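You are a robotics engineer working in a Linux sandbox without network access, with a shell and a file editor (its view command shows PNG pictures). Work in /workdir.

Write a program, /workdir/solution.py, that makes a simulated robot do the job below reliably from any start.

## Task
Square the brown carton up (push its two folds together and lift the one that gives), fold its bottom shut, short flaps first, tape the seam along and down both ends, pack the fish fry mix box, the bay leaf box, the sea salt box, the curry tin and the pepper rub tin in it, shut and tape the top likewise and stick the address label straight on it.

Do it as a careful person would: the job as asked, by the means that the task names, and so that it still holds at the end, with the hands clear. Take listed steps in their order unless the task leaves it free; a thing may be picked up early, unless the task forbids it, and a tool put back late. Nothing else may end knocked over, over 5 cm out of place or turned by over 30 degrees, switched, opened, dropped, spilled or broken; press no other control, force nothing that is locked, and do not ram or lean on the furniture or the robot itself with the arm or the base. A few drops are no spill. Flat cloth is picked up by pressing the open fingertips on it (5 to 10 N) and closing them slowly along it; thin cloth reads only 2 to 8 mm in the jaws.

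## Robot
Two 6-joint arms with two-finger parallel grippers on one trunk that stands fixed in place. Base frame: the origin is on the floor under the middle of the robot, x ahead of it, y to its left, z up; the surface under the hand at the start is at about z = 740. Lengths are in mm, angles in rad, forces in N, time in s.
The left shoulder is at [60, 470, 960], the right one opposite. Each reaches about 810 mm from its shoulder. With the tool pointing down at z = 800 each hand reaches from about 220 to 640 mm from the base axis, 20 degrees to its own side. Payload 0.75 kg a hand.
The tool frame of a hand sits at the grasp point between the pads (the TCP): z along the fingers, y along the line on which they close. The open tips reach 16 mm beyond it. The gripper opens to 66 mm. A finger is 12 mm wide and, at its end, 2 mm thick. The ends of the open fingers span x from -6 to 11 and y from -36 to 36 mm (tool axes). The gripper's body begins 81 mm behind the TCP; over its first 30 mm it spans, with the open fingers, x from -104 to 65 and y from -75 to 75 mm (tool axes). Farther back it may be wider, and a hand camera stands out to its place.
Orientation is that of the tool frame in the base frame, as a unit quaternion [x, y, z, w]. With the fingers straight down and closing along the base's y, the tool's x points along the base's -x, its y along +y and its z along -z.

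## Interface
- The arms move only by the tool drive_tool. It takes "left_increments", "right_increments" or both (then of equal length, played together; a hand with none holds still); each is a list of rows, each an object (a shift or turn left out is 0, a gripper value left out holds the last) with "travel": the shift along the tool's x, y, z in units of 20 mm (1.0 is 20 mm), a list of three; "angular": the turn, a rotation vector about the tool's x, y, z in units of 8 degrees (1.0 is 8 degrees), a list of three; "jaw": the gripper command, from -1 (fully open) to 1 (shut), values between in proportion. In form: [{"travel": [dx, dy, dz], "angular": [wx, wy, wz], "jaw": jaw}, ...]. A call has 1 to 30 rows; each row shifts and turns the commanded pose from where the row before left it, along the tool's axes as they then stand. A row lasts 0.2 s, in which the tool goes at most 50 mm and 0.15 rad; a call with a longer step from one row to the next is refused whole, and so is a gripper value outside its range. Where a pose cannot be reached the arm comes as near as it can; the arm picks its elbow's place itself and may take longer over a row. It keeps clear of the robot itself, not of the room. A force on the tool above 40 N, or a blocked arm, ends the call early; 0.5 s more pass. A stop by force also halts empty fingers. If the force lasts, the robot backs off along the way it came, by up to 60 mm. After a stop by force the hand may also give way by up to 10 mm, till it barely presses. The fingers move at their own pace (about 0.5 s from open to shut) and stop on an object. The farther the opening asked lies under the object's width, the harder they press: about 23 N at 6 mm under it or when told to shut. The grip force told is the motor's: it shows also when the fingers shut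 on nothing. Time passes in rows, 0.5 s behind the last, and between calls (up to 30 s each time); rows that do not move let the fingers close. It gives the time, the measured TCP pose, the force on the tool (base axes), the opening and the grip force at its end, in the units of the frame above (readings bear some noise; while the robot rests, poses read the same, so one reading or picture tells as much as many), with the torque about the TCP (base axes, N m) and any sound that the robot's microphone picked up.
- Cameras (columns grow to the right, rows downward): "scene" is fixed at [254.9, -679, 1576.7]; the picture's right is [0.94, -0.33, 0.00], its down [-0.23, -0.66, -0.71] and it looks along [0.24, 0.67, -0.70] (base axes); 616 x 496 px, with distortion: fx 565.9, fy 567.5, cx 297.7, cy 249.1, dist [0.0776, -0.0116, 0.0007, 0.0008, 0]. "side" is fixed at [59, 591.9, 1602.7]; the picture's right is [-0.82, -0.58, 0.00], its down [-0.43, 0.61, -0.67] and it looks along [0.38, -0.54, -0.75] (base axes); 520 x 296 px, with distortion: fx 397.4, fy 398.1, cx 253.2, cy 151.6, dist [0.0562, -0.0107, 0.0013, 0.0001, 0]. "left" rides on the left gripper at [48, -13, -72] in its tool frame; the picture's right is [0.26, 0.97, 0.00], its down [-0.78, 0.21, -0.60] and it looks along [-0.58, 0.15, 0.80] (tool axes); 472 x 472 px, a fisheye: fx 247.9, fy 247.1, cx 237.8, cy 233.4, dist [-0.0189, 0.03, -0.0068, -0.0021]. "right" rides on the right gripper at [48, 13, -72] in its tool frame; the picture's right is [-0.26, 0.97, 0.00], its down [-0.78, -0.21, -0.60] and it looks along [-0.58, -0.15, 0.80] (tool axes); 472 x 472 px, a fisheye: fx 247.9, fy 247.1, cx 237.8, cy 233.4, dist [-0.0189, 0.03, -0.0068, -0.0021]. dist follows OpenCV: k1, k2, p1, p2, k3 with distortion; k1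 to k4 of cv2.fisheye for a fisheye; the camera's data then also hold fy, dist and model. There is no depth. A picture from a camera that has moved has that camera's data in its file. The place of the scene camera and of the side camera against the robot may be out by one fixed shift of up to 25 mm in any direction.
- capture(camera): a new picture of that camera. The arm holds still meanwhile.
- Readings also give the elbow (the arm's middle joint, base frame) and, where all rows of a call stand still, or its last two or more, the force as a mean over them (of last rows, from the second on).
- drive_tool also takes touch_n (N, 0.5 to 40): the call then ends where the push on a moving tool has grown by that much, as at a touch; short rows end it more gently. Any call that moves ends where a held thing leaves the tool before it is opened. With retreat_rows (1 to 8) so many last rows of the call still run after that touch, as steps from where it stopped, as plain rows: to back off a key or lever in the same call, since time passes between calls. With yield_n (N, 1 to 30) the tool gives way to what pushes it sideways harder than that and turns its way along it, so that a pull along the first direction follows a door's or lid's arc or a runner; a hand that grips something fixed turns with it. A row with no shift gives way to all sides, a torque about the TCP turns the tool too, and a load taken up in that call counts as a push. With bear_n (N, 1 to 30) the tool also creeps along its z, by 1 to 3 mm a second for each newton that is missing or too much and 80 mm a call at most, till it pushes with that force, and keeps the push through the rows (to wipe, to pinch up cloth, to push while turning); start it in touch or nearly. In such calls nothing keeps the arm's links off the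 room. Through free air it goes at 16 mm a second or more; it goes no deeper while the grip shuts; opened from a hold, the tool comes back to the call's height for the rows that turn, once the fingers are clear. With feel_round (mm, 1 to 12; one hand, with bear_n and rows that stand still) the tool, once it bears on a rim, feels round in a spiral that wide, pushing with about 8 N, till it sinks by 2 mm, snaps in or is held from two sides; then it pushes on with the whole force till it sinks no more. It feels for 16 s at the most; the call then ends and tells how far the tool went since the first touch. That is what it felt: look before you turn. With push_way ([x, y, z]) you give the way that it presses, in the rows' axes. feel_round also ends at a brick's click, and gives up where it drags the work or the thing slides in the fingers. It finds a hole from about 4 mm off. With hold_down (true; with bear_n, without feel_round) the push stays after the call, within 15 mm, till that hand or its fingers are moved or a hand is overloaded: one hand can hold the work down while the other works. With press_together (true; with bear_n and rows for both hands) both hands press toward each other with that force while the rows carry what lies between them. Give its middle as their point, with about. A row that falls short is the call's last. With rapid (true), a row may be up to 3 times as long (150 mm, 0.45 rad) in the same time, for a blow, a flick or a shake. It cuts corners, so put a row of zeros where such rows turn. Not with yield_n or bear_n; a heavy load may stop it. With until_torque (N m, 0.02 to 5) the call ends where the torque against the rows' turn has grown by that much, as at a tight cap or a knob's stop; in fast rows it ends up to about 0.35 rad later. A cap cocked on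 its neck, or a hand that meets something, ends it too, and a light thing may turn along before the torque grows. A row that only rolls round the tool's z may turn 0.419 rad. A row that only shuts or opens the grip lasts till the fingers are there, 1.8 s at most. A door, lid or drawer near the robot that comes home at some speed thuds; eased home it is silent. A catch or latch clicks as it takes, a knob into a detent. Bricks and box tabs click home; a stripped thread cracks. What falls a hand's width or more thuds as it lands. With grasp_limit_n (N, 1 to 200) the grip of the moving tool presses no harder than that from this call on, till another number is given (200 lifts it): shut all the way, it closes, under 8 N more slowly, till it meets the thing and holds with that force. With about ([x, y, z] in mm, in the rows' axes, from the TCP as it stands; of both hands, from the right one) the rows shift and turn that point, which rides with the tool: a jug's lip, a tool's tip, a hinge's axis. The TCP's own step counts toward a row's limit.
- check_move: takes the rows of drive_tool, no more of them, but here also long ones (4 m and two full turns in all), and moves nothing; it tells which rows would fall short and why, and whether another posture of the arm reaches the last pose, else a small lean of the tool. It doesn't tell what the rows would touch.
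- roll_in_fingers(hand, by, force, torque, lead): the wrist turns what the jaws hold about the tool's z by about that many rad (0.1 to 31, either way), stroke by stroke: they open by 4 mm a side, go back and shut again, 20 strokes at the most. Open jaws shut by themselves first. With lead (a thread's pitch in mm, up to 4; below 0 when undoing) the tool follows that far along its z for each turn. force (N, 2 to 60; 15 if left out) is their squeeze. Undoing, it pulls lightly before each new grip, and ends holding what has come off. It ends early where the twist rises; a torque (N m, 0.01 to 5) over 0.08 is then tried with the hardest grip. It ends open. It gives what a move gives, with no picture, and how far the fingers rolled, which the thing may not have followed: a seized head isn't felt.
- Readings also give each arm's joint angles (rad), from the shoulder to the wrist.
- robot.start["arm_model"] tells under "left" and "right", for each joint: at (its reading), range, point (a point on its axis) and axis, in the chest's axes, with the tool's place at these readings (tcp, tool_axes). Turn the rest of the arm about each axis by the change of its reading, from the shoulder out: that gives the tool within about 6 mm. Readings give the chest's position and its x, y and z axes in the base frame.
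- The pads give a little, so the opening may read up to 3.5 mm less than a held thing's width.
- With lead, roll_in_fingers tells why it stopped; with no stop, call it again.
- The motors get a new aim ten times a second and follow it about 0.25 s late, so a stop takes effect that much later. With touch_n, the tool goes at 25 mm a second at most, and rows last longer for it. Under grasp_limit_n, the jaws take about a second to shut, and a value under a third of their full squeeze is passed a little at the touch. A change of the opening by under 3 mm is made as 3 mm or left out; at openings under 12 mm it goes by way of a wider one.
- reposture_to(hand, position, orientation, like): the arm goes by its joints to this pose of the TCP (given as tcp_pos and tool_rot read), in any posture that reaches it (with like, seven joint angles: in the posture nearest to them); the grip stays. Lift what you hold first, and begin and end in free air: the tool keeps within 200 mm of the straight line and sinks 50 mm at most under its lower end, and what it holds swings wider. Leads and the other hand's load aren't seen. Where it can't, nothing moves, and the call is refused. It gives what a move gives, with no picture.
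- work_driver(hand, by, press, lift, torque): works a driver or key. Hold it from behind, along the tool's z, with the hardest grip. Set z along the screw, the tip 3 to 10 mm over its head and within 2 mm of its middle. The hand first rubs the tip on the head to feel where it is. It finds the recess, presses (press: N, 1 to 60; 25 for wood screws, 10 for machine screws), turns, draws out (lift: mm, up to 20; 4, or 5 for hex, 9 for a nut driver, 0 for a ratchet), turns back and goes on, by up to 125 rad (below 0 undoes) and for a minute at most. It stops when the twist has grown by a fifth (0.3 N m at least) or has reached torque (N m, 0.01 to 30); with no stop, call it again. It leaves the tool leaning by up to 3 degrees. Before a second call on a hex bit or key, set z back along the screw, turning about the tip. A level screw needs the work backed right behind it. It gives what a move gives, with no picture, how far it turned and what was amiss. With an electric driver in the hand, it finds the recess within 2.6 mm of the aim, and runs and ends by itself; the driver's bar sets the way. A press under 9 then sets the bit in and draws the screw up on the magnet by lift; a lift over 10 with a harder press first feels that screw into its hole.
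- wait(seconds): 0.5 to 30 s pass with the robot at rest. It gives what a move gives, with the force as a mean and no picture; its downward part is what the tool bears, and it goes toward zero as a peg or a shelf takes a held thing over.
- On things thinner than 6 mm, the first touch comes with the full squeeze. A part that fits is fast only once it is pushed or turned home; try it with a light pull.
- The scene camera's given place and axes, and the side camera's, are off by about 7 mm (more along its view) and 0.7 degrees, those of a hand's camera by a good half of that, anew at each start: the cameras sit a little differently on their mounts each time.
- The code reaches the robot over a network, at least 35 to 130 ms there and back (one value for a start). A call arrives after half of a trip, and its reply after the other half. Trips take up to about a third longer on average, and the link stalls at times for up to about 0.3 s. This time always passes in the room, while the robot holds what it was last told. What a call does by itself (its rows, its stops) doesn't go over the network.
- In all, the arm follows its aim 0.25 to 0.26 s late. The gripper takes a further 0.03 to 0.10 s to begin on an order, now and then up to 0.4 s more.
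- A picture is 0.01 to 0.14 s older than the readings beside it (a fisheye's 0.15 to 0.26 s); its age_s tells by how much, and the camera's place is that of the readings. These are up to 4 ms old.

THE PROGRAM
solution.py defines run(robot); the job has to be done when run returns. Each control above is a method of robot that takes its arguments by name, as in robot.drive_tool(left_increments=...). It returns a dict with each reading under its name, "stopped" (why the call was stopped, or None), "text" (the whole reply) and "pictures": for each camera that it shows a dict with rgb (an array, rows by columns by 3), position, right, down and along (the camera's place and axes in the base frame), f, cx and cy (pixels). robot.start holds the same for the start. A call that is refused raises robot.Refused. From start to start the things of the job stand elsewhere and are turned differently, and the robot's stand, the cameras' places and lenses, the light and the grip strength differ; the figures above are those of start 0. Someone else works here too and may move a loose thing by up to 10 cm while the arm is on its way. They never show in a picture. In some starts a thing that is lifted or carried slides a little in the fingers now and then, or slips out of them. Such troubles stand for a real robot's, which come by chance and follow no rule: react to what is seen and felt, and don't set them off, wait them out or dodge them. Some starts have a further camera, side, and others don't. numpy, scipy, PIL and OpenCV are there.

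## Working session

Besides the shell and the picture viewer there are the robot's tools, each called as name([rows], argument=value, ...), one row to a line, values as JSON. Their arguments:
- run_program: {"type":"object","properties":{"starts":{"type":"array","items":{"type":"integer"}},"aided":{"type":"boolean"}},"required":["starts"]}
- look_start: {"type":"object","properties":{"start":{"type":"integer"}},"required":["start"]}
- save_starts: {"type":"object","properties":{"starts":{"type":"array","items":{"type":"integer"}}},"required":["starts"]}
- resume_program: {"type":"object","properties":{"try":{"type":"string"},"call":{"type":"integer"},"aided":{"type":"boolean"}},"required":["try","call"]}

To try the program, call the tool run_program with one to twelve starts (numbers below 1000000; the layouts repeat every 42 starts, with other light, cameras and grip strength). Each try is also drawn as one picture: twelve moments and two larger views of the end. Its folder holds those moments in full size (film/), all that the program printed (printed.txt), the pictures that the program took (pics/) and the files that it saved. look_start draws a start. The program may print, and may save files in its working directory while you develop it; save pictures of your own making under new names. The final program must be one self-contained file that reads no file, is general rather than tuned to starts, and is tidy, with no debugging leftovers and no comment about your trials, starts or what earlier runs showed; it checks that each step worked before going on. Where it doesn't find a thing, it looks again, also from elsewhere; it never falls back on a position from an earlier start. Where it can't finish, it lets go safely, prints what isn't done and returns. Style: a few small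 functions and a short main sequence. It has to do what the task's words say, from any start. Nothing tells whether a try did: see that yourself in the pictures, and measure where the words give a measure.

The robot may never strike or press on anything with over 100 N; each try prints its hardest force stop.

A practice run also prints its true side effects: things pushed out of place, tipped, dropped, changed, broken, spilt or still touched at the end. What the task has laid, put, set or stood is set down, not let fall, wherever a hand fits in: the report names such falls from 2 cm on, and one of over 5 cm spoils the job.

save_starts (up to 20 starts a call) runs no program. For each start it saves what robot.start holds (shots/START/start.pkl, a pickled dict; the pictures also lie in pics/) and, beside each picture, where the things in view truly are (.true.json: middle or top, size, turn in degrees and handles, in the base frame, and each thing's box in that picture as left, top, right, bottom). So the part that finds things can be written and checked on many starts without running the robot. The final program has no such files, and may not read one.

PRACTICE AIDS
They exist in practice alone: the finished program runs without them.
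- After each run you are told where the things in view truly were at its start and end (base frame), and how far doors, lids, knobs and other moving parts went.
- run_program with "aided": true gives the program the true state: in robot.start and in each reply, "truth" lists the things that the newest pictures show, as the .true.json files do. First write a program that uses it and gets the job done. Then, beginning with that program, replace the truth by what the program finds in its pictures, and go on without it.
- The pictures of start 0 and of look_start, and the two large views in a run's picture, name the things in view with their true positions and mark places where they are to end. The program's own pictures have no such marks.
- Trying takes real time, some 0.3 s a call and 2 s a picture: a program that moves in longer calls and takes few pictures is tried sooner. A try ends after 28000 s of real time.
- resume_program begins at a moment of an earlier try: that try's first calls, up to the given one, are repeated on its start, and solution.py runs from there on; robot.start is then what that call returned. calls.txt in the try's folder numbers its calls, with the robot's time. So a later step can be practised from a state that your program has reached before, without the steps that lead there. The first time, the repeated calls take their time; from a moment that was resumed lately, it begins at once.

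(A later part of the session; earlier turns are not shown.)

View /workdir/v/a.png

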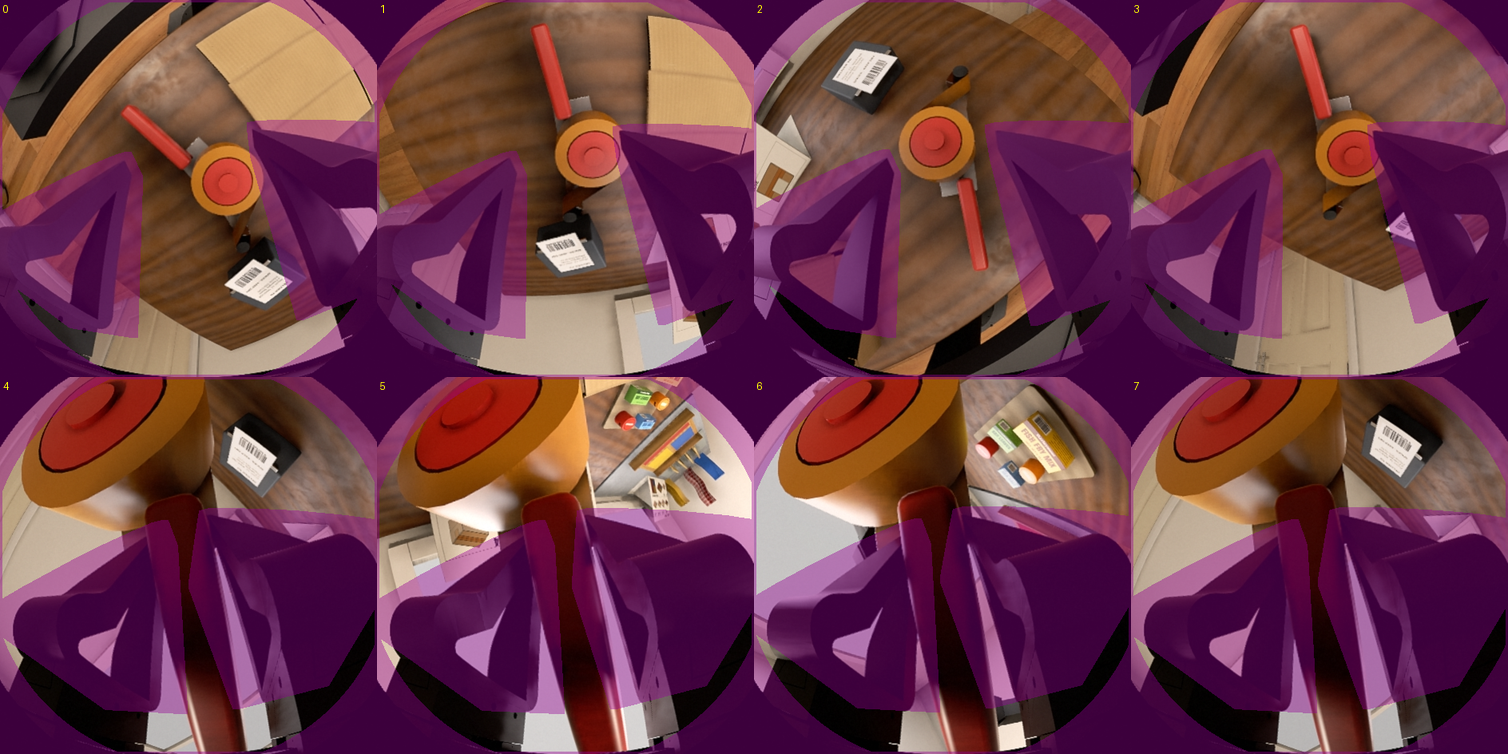

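```bash
cd /workdir && ls src tools exp && wc -l src/*.py
```

```text
exp:
all.py
fing.py
fl1.py
fl10.py
fl11.py
fl2.py
fl3.py
fl4.py
fl5.py
fl6.py
fl7.py
fl8.py
fl9.py
gr1.py
gr2.py
gt.py
gun1.py
gun2.py
gun3.py
gun4.py
gun5.py
keep.py
pk1.py
pk2.py
sq1.py
sq10.py
sq11.py
sq12.py
sq13.py
sq14.py
sq15.py
sq16.py
sq17.py
sq18.py
sq19.py
sq2.py
sq20.py
sq21.py
sq3.py
sq4.py
sq5.py
sq6.py
sq7.py
sq8.py
sq9.py
sqa.py
t1.py
t2.py
t3.py
t4.py
t5.py
touch.py
tp1.py
tp2.py
tp3.py
tp4.py
tp5.py
tp6.py
tp7.py
tp8.py
tp9.py
tph.py
w1.py
w2.py
w3.py
w4.py
x0.py

src:
00_geometry.py
10_arm.py
20_vision.py
25_match.py
30_calibrate.py
35_find.py
40_square.py
45_flaps.py
48_carry.py
50_gun.py
60_pack.py
90_main.py
dev.py

tools:
build.py
calls.py
cam.py
clear.py
crop.py
dry.py
dry_more.py
flip.py
gs2.py
gunsearch.py
idan.py
idfit.py
idmodel.py
kin.py
last.sh
lay.py
lib.py
mont.py
pics.sh
tab.py
tops.py
   89 src/00_geometry.py
  212 src/10_arm.py
   84 src/20_vision.py
  106 src/25_match.py
  131 src/30_calibrate.py
   20 src/35_find.py
  101 src/40_square.py
   85 src/45_flaps.py
   58 src/48_carry.py
  162 src/50_gun.py
   76 src/60_pack.py
   52 src/90_main.py
  137 src/dev.py
 1313 total
```

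```bash
cd /workdir && cat src/00_geometry.py src/10_arm.py
```

```text
"""Set up, pack, tape and label a carton with two arms."""
import re
from collections import namedtuple

import cv2
import numpy as np
from scipy.ndimage import map_coordinates
from scipy.optimize import least_squares
from scipy.spatial.transform import Rotation

X, Y, Z = np.eye(3)
DEG = np.pi / 180
TABLE = 740.0


class Failed(Exception):
    """A step did not work and cannot be put right."""


# ---------------------------------------------------------------- geometry

def unit(v):
    return np.asarray(v, float) / np.linalg.norm(v)


def rot(vector):
    return cv2.Rodrigues(np.array(vector, float))[0]


def rotvec(R):
    return Rotation.from_matrix(R[:3, :3]).as_rotvec()


def pose(p=(0, 0, 0), R=np.eye(3)):
    T = np.eye(4)
    T[:3, :3], T[:3, 3] = R, p
    return T


def shift(x=0.0, y=0.0, z=0.0):
    return pose((x, y, z))


def turn(axis, angle, about=(0, 0, 0)):
    R = rot(np.asarray(axis, float) * angle)
    return pose(about - R @ about, R)


def inv(T):
    return pose(-T[:3, :3].T @ T[:3, 3], T[:3, :3].T)


def apply(T, points):
    return np.asarray(points, float) @ T[:3, :3].T + T[:3, 3]


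def placed(x, y, yaw, z=TABLE):
    return pose((x, y, z), rot(Z * yaw))


def yaw_of(T):
    return np.arctan2(T[1, 0], T[0, 0])


def wrap(angle, period=2 * np.pi):
    return (angle + period / 2) % period - period / 2


def tool(p, along, closing, point=(0, 0, 0)):
    """Tool pose with the fingers `along`, closing along `closing` and the tool's `point` at p."""
    z = unit(along)
    y = unit(closing - z * (z @ closing))
    R = np.column_stack([np.cross(y, z), y, z])
    return pose(p - R @ point, R)


def between(A, B, t):
    R = A[:3, :3] @ rot(rotvec(inv(A) @ B) * t)
    return pose(A[:3, 3] + t * (B - A)[:3, 3], R)


def gap(A, B):
    """Distance and angle between two poses."""
    return np.linalg.norm((A - B)[:3, 3]), np.linalg.norm(rotvec(inv(A) @ B))


def skew(v):
    return np.array([[0, -v[2], v[1]], [v[2], 0, -v[0]], [-v[1], v[0], 0]])


# ---------------------------------------------------------------- arms

LOW = np.array([-3.054, -1.815, 0.035, -3.054, -1.833, -3.054])
HIGH = np.array([3.054, 1.222, 3.107, 3.054, 2.199, 3.054])
UPPER_ARM, ELBOW_SET, FOREARM, HAND = np.hypot(60, 300), np.arctan2(60, 300), 300.0, 199.7
REST = np.array([0.6, 0.4, 1.6, 0.0, 1.2, 0.0])
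STIFFNESS = np.array([72, 130, 200, 41, 60, 20]) * 1000.0
# Spread of the calibration terms: joint zeros, joint scales, droop, base shift and tilt, camera shift and tilt.
SPREAD = np.r_[np.array([0.6, 0.6, 0.6, 2, 2, 2]) * DEG, [0.5 * DEG] * 6, [0.2 * DEG] * 4,
               [3.0] * 3, [0.3 * DEG] * 3, 2.5, 2.5, 6.0, [0.4 * DEG] * 3]


class Arm:
    """One arm: kinematics, its calibration and the pose that it was last told."""

    def __init__(self, name, side, reply):
        self.name, self.side = name, side
        self.shoulder = np.array([60.0, 470.0 * side, 960.0])
        self.terms = np.zeros(len(SPREAD))
        self.update(reply)
        self.aim = self.read

    def update(self, reply):
        def value(key):
            return np.array(reply[f"{self.name}_{key}"], float)
        self.read = pose(value("tcp_pos"), Rotation.from_quat(value("tool_rot")).as_matrix())
        self.q = np.delete(value("joint angles"), 2)
        self.force, self.opening = value("contact_force"), float(value("opening"))

    def chain(self, q):
        """Tool pose, and a point and the axis of each joint."""
        R, points, axes = np.eye(3), [self.shoulder], []
        links = ((0, 0, 0), (60, 0, 300), (0, 0, FOREARM), (0, 0, 0), (0, 0, 0), (0, 0, HAND))
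        roll = -self.side * Z
        for angle, axis, link in zip(q, (roll, Y, Y, roll, Y, roll), links):
            axes.append(R @ axis)
            R = R @ rot(axis * angle)
            points.append(points[-1] + R @ link)
        return pose(points[-1], R), np.array(points[:-1]), np.array(axes)

    def solve(self, T, flipped=False):
        """Joint angles for a tool pose, or None beyond the arm's reach."""
        w = T[:3, 3] - HAND * T[:3, 2] - self.shoulder
        c = (w @ w - UPPER_ARM ** 2 - FOREARM ** 2) / (2 * UPPER_ARM * FOREARM)
        if abs(c) > 1:
            return None
        yaw, bend, s = np.arctan2(w[1], w[0]), np.arccos(c), -1 if flipped else 1
        lean = np.arctan2(np.hypot(w[0], w[1]), w[2]) - np.arctan2(FOREARM * np.sin(bend), UPPER_ARM + FOREARM * c)
        M = (rot(Z * yaw) @ rot(Y * (lean + bend))).T @ T[:3, :3]
        return np.array([-self.side * yaw, lean - ELBOW_SET, bend + ELBOW_SET,
                         -self.side * np.arctan2(s * M[1, 2], s * M[0, 2]), s * np.arccos(np.clip(M[2, 2], -1, 1)),
                         -self.side * np.arctan2(s * M[2, 1], -s * M[2, 0])])

    def slack(self, T):
        """How far (rad) a pose stays from joint limits, full stretch and a straight wrist."""
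        q = self.solve(T)
        if q is None:
            return -1.0
        return min((q - LOW).min(), (HIGH - q).min(), q[2] - 0.4, q[4] - 0.2)

    def midway(self, first, last, t):
        """Tool pose part t of the way between two sets of joint angles, drawn onto the straight line."""
        q = first + t * (last - first)
        target = between(self.chain(first)[0], self.chain(last)[0], t)[:3, 3]
        for _ in range(3):
            T, points, axes = self.chain(q)
            J = np.cross(axes[:3], T[:3, 3] - points[:3])
            q[:3] += np.linalg.solve(J @ J.T + 60 ** 2 * np.eye(3), J @ (target - T[:3, 3]))
            q[2] = max(q[2], min(first[2], last[2], 0.6))
        return self.chain(q)[0]

    def basis(self, q):
        """Effect of each calibration term on the tool (shift at the TCP, turn), without the camera's terms."""
        T, points, axes = self.chain(q)
        J = np.vstack([np.cross(axes, T[:3, 3] - points).T, axes.T])
        masses = ((0.8, 0.3 * points[1] + 0.7 * points[2], 2), (0.75, (points[2] + points[3]) / 2, 4),
                  (0.85, apply(T, (-8, 0, -115)), 6))
        load = np.array([sum(np.cross(p - points[j], -0.00981 * m * Z) @ axes[j] for m, p, n in masses if j < n)
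                         for j in range(6)])
        base = np.block([[np.eye(3), -skew(T[:3, 3] - self.shoulder)], [np.zeros((3, 3)), np.eye(3)]])
        return np.hstack([J, J * (q - REST), (J * load)[:, 1:5], base])

    def corrected(self, read, q):
        """True tool pose for a pose that the motors read."""
        error = self.basis(q) @ self.terms[:-6]
        return pose(read[:3, 3] + error[:3], rot(error[3:]) @ read[:3, :3])

    def as_read(self, T):
        """Pose that the motors read when the tool truly is at T."""
        read = T
        for _ in range(2):
            q = self.solve(read)
            if q is None:
                raise Failed(f"the {self.name} arm cannot reach {np.round(T[:3, 3])}")
            error = self.basis(q) @ self.terms[:-6]
            read = pose(T[:3, 3] - error[:3], rot(-error[3:]) @ T[:3, :3])
        return read

    def pressing(self, T, force, at=None):
        """Goal at which the soft joints make the tool, held back at T, push with `force` (at a point, or its TCP)."""
        q = self.solve(T)
        if q is None:
            return T
        _, points, axes = self.chain(q)
        bend = np.cross(axes, (T[:3, 3] if at is None else at) - points) @ force / STIFFNESS
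        return pose(T[:3, 3] + bend @ np.cross(axes, T[:3, 3] - points), rot(bend @ axes) @ T[:3, :3])

    @property
    def pose(self):
        return self.corrected(self.read, self.q)

    @property
    def goal(self):
        """True pose that belongs to the commanded one."""
        return self.corrected(self.aim, self.q)


def path(goals):
    """From a list of goals for each arm to a list for each arm."""
    return {arm: [goal[arm] for goal in goals] for arm in goals[0]}


def jaw_for(opening):
    return float(np.clip(1 - opening / 33.0, -1, 1))


class Rig:
    """The robot: moves in true poses of the base frame, and takes pictures."""

    def __init__(self, robot):
        self.robot, self.reply, self.sounds = robot, robot.start, []
        self.left, self.right = Arm("left", 1, robot.start), Arm("right", -1, robot.start)
        self.arms = (self.left, self.right)
        self.fixed = {name: np.eye(4) for name in ("scene", "side") if name in robot.start["pictures"]}

    def note(self, reply):
        self.reply = reply
        self.sounds += re.findall("[a-z]+", str(reply.get("heard") or ""))
        for arm in self.arms:
            arm.update(reply)
        return reply["stopped"]

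    def play(self, aims, openings=None, **options):
        """Send one commanded pose per row for each arm in `aims`. Returns whether a touch ended it."""
        for first in range(0, len(next(iter(aims.values()))), 30):
            rows = {}
            for arm, path in aims.items():
                rows[arm.name + "_increments"] = part = []
                for T in path[first:first + 30]:
                    step, arm.aim = inv(arm.aim) @ T, T
                    part.append({"travel": list(step[:3, 3] / 20), "angular": list(rotvec(step) / (8 * DEG))})
                if openings and arm in openings:
                    part[0]["jaw"] = jaw_for(openings[arm])
            stopped = self.note(self.robot.drive_tool(**rows, **options))
            if stopped or "out of reach" in self.reply["text"]:
                for arm in self.arms if stopped else aims:
                    arm.aim = arm.read
                if stopped and "as was asked" in stopped:
                    return True
                raise Failed(stopped or "a pose is out of reach")
        return False

    def move(self, ways, speed=150, openings=None, **options):
        """Go straight through the waypoints of each arm (equally many), at `speed` mm/s at most."""
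        ways = {arm: [arm.aim] + [arm.as_read(T) for T in (way if isinstance(way, list) else [way])]
                for arm, way in ways.items()}
        aims = {arm: [] for arm in ways}
        for k in range(1, len(next(iter(ways.values())))):
            gaps = np.max([gap(way[k - 1], way[k]) for way in ways.values()], axis=0)
            count = int(np.ceil(max(gaps[0] / (0.2 * speed), gaps[1] / min(0.14, speed / 900), 1e-3)))
            for arm, way in ways.items():
                aims[arm] += [between(way[k - 1], way[k], (i + 1) / count) for i in range(count)]
        return self.play(aims, openings, **options)

    def swing(self, goals, openings=None):
        """Go straight to a pose of each arm while its wrist's joints turn evenly."""
        ends = {arm: (arm.solve(arm.aim), arm.solve(arm.as_read(T))) for arm, T in goals.items()}
        count = 2
        while True:
            aims = {arm: [arm.midway(a, b, t) for t in np.linspace(0, 1, count + 1)] for arm, (a, b) in ends.items()}
            worst = np.max([gap(A, B) for way in aims.values() for A, B in zip(way, way[1:])], axis=0)
            need = max(worst[0] / 42, worst[1] / 0.14)
            if need <= 1:
                return self.play({arm: way[1:] for arm, way in aims.items()}, openings)
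            count = int(count * need) + 1

    def settle(self, goals, within=1.2):
        """Take out what friction and droop leave between the tools and their goals."""
        for _ in range(4):
            aims = {}
            for arm, T in goals.items():
                off, angle = gap(arm.pose, T)
                if off > within or angle > 0.8 * DEG:
                    step = inv(arm.pose) @ T
                    aims[arm] = [arm.aim @ between(np.eye(4), step, min(0.9, 30 / off, 0.12 / angle))]
            if not aims:
                return
            self.play(aims)

    def lift(self, height, *arms, **options):
        self.move({arm: shift(z=height) @ arm.goal for arm in arms}, **options)

    def grip(self, openings, **options):
        return self.play({arm: [arm.aim] * 3 for arm in openings}, openings, **options)

    def look(self, camera):
        """A new picture of a fixed camera (by name) or of an arm's camera."""
        name = camera if isinstance(camera, str) else camera.name
        view = View(self.robot.capture(camera=name)["pictures"][name])
        return view.moved(self.fixed[name] @ view.T) if name in self.fixed else view.on(camera)
```

```bash
cd /workdir && cat src/20_vision.py src/25_match.py src/35_find.py
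```

```text
# ---------------------------------------------------------------- pictures

class View:
    """A picture with its camera."""

    def __init__(self, picture):
        self.rgb = np.asarray(picture["rgb"])
        axes = np.column_stack([picture[key] for key in ("right", "down", "along")])
        self.T = pose(picture["position"], Rotation.from_matrix(axes).as_matrix())
        self.focal = np.array([picture["f"], picture.get("fy", picture["f"])], float)
        self.centre = np.array([picture["cx"], picture["cy"]], float)
        self.dist = np.array(picture.get("dist", np.zeros(5)), float)
        self.fisheye = picture.get("model") == "fisheye"
        self.smooth = cv2.GaussianBlur(self.rgb.astype(np.float32) / 255, (0, 0), 0.7)
        clear = self.inside(np.moveaxis(np.indices(self.rgb.shape[1::-1]), 0, -1)).T
        self.tones, self.colours = np.dstack([np.log(self.smooth + 0.04), clear]), {}

    def likeness(self, colour):
        """How much each pixel is of a colour."""
        if colour not in self.colours:
            hue, saturation, value = cv2.split(cv2.cvtColor(self.smooth, cv2.COLOR_RGB2HSV))
            hue = (hue + 60) % 360 - 60
            margins = (np.minimum(hue - colour[0], colour[1] - hue) / 7, (value - colour[4]) / 0.15,
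                       np.minimum(saturation - colour[2], colour[3] - saturation) / 0.14)
            self.colours[colour] = np.clip(np.min(margins, axis=0) + 0.5, 0, 1)
        return self.colours[colour]

    def moved(self, T):
        view = object.__new__(View)
        view.__dict__.update(self.__dict__, T=T)
        return view

    def on(self, arm):
        """The same picture with its camera where the arm's calibration puts it."""
        self.given, self.read, self.q, self.opening = self.T, arm.read, arm.q, arm.opening
        finger = np.vstack([np.linspace((x, y, 18), (4 * x - 12, 8 * y + 2, -58), 12) for x in (-4, 12) for y in (-1, 4)])
        hidden = np.zeros(self.rgb.shape[:2], np.uint8)
        for side in 1, -1:
            points = (np.maximum(finger, (-99, -1, -99)) + (0, arm.opening / 2, 0)) * (1, side, 1)
            cv2.fillConvexPoly(hidden, cv2.convexHull(self.project(apply(arm.read, points)).astype(np.int32)), 1)
        self.tones[..., 3] *= 1 - cv2.dilate(hidden, np.ones((9, 9)))
        return self.recalibrated(arm)

    def recalibrated(self, arm):
        self.tool = arm.corrected(self.read, self.q)
        return self.moved(self.tool @ inv(self.read) @ self.given @ pose(arm.terms[-6:-3], rot(arm.terms[-3:])))

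    def project(self, points):
        x, y, z = np.moveaxis((np.asarray(points, float) - self.T[:3, 3]) @ self.T[:3, :3], -1, 0)
        k = self.dist
        if self.fisheye:
            r = np.hypot(x, y) + 1e-9
            t = np.arctan2(r, z)
            scale = np.minimum(t, 1.5) * np.polyval([*k[3::-1], 1], np.minimum(t, 1.2) ** 2) / r
            u, v = x * scale, y * scale
        else:
            x, y = np.clip(x / np.maximum(z, 1), -2, 2), np.clip(y / np.maximum(z, 1), -2, 2)
            r2 = np.minimum(x * x + y * y, 1.5)
            scale = np.polyval([k[4], k[1], k[0], 1], r2)
            u = x * scale + 2 * k[2] * x * y + k[3] * (r2 + 2 * x * x)
            v = y * scale + 2 * k[3] * x * y + k[2] * (r2 + 2 * y * y)
        return np.stack([u, v], -1) * self.focal + self.centre

    def inside(self, pixels, margin=3):
        ok = ((pixels >= margin) & (pixels < np.array(self.rgb.shape[1::-1]) - margin)).all(-1)
        return ok & (np.linalg.norm(pixels - self.centre, axis=-1) < 252) if self.fisheye else ok

    def rays(self, pixels):
        K = np.array([[self.focal[0], 0, self.centre[0]], [0, self.focal[1], self.centre[1]], [0, 0, 1]])
        undistort = cv2.fisheye.undistortPoints if self.fisheye else cv2.undistortPoints
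        flat = undistort(np.array(pixels, float).reshape(-1, 1, 2), K, self.dist).reshape(-1, 2)
        return np.c_[flat, np.ones(len(flat))] @ self.T[:3, :3].T

    def on_level(self, pixels, z):
        rays = self.rays(pixels)
        return self.T[:3, 3] + rays * ((z - self.T[2, 3]) / rays[:, 2:])

    def sample(self, image, pixels):
        """Values of an image of this view's size at pixels given in an array of two or three dimensions."""
        grid = np.asarray(pixels, np.float32).reshape(len(pixels), -1, 2)
        values = cv2.remap(image, grid[..., 0], grid[..., 1], cv2.INTER_LINEAR)
        return values.reshape(pixels.shape[:-1] + image.shape[2:])



# ---------------------------------------------------------------- fitting shapes to pictures

# Colours: least and greatest hue (degrees), least and greatest saturation, least brightness.
CARD, ORANGE, RED = (29, 52, 0.2, 1.2, 0.1), (22, 47, 0.6, 1.2, 0.25), (-25, 15, 0.33, 1.2, 0.15)
YELLOW, GREEN, BLUE = (42, 68, 0.42, 1.2, 0.2), (70, 160, 0.2, 1.2, 0.08), (190, 240, 0.22, 1.2, 0.1)
WHITE = (-99, 399, -1, 0.16, 0.45)
RANDOM = np.random.default_rng(0)

Face = namedtuple("Face", "centre u v colour round", defaults=(False,))


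def block(centre, size, colour):
    a, b, c = np.diag(size) / 2
    return [Face(centre + s * w, u, v, colour) for u, v, w in ((a, b, c), (b, c, a), (c, a, b)) for s in (1, -1)]


def drum(centre, radius, height, colour):
    ends = [Face(centre + s * height / 2 * Z, radius * X, radius * Y, colour, True) for s in (1, -1)]
    outward = [rot(Z * angle * DEG)[:, 0] * radius for angle in range(0, 360, 20)]
    return ends + [Face(centre + 0.99 * out, 0.18 * np.cross(Z, out), height / 2 * Z, colour) for out in outward]


class Shape:
    """Flat faces of known colours."""

    def __init__(self, faces):
        self.centre, self.u, self.v, _, self.round = (np.array(values) for values in zip(*faces))
        self.colours = sorted({face.colour for face in faces})
        self.paint = np.array([self.colours.index(face.colour) for face in faces] + [-1])
        self.normal = np.array([unit(np.cross(face.u, face.v)) for face in faces])
        points, tangents, owners = [], [], []
        for k, (centre, u, v, _, is_round) in enumerate(faces):
            corners = [u + v, v - u, -u - v, u - v]
            if is_round:
                corners = [u * np.cos(angle) + v * np.sin(angle) for angle in np.arange(0, 360, 12) * DEG]
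            for a, b in zip(corners, corners[1:] + corners[:1]):
                count = int(np.linalg.norm(b - a) / 4) + 1
                points += list(centre + a + np.outer(np.arange(count) + 0.5, b - a) / count)
                tangents, owners = tangents + [b - a] * count, owners + [k] * count
        self.points, self.tangents, self.owners = np.array(points), np.array(tangents), np.array(owners)

    def hit(self, eye, points):
        """The face that a ray from the eye through each point meets first (-1: none), and how far along it."""
        rays = points - eye
        along = ((self.centre - eye) * self.normal).sum(1) / (rays @ self.normal.T + 1e-9)
        at = eye + along[..., None] * rays[:, None] - self.centre
        a, b = (((at * axis).sum(-1) / (axis * axis).sum(-1)) ** 2 for axis in (self.u, self.v))
        along[(np.where(self.round, a + b, np.maximum(a, b)) > 1) | (along <= 0)] = 99
        return np.where(along.min(1) < 99, along.argmin(1), -1), along.min(1)

    def probes(self, view, place, reach, part=None):
        """Pairs of points to both sides of the edges in view, and the colour that each should show."""
        eye = apply(inv(place), view.T[:3, 3])
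        chosen = RANDOM.choice(np.flatnonzero(np.isin(self.owners, part)) if part else len(self.points), 900)
        points = self.points[chosen]
        across = np.cross(self.tangents[chosen], points - eye)
        pixel = np.linalg.norm(points - eye, axis=1) / view.focal[0]
        half = 0.8 * pixel + RANDOM.random(len(points)) * np.maximum(reach, 1.4 * pixel)
        across *= (half / np.linalg.norm(across, axis=1))[:, None]
        (a, near), (b, far) = self.hit(eye, points + across), self.hit(eye, points - across)
        unlike = (self.paint[a] != self.paint[b]) | (abs((self.normal[a] * self.normal[b]).sum(1)) < 0.85)
        ok = (a != b) & (unlike | (abs(near - far) > 0.1)) & (self.hit(eye, points)[1] > 1 - 4 / np.linalg.norm(eye))
        ok = np.flatnonzero(ok)[:260]
        return np.stack([points + across, points - across])[:, ok], self.paint[np.stack([a, b])[:, ok]]


def evidence(view, shape, probes, places):
    """For each place of a shape: how well its edges show in a view, summed, and how many of them are in sight."""
    points, paint = probes
    pixels = view.project(points.reshape(-1, 3) @ places[:, :3, :3].transpose(0, 2, 1) + places[:, None, :3, 3])
    first, second = np.split(view.sample(view.tones, pixels), 2, axis=1)
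    score = 0.6 * np.minimum(abs(first - second)[..., :3].max(-1) / 0.3, 1)
    for k, colour in enumerate(shape.colours):
        step = np.subtract(*np.split(view.sample(view.likeness(colour), pixels), 2, axis=1))
        score += step * ((paint[0] == k) * 1.0 - (paint[1] == k)) / np.maximum((paint >= 0).sum(0), 1)
    clear = first[..., 3] * second[..., 3]
    return (score * clear).sum(1), clear.sum(1)


def match(views, shape, guess, spread, about=(0, 0, 0), part=None):
    """The place near `guess` at which a shape fits the views best, and how well (0 to 1.6). `spread` is what the
    guess may be out by, as shifts (mm) and turns (degrees) about a point of the shape."""
    def places(steps):
        T = np.tile(np.eye(4), (len(steps), 1, 1))
        T[:, :3, :3] = Rotation.from_rotvec(steps[:, 3:] * spread[3:] * DEG).as_matrix()
        T[:, :3, 3] = steps[:, :3] * spread[:3] + about - T[:, :3, :3] @ about
        return guess @ T

    def scores(steps, reach):
        probes = [shape.probes(view, places(mean[None])[0], reach, part) for view in views]
        found = [(*evidence(view, shape, p, places(steps)), p[1].shape[1]) for view, p in zip(views, probes) if p[1].size]
        return sum(f[0] for f in found) / (1 + sum(0.5 * f[1] + 0.5 * f[2] for f in found)) + 0 * steps[:, 0]

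    mean, scatter, size = np.zeros(6), np.eye(6), np.ptp(shape.points, axis=0).max()
    for count in (2500, 1000, 600, 400, 300, 300, 300, 300, 300, 300, 300, 300):
        steps = mean + RANDOM.normal(size=(count, 6)) @ scatter * (np.array(spread) > 0)
        moved = places(steps[:40])[:, :3] @ np.c_[shape.points[::25], np.ones(len(shape.points[::25]))].T
        reach = np.sqrt(moved.var(0).sum(0).mean())
        best = steps[np.argsort(0.004 * (steps ** 2).sum(1) - scores(steps, min(reach, size / 4)))[:20]]
        mean = best.mean(0)
        scatter = np.linalg.cholesky(1.5 * np.cov(best.T) + 0.06 * scatter.T @ scatter + 1e-9 * np.eye(6)).T
        if reach < 0.5:
            break
    return places(mean[None])[0], scores(mean[None], 0)[0]


# ---------------------------------------------------------------- finding things

def views_of(rig, target, arms):
    """Pictures of a place, taken by the given hands from above and their own side."""
    rig.swing({arm: gaze(target + (-100, 250 * arm.side, 270), target, np.pi) for arm in arms})
    rig.note(rig.robot.wait(seconds=0.5))
    return [rig.look(arm) for arm in arms]


def flat_seen(views, guess):
    """The flat carton's place from its edges in the views, or None."""
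    places = []
    for view in views:
        sight = sight_flat(view, guess, 26)
        if sight:
            T = view.T @ inv(sight[0])
            places.append([*view.on_level(view.project(T[:3, 3]), TABLE)[0, :2], yaw_of(T)])
    return placed(*np.mean(places, axis=0)) if places else None
```

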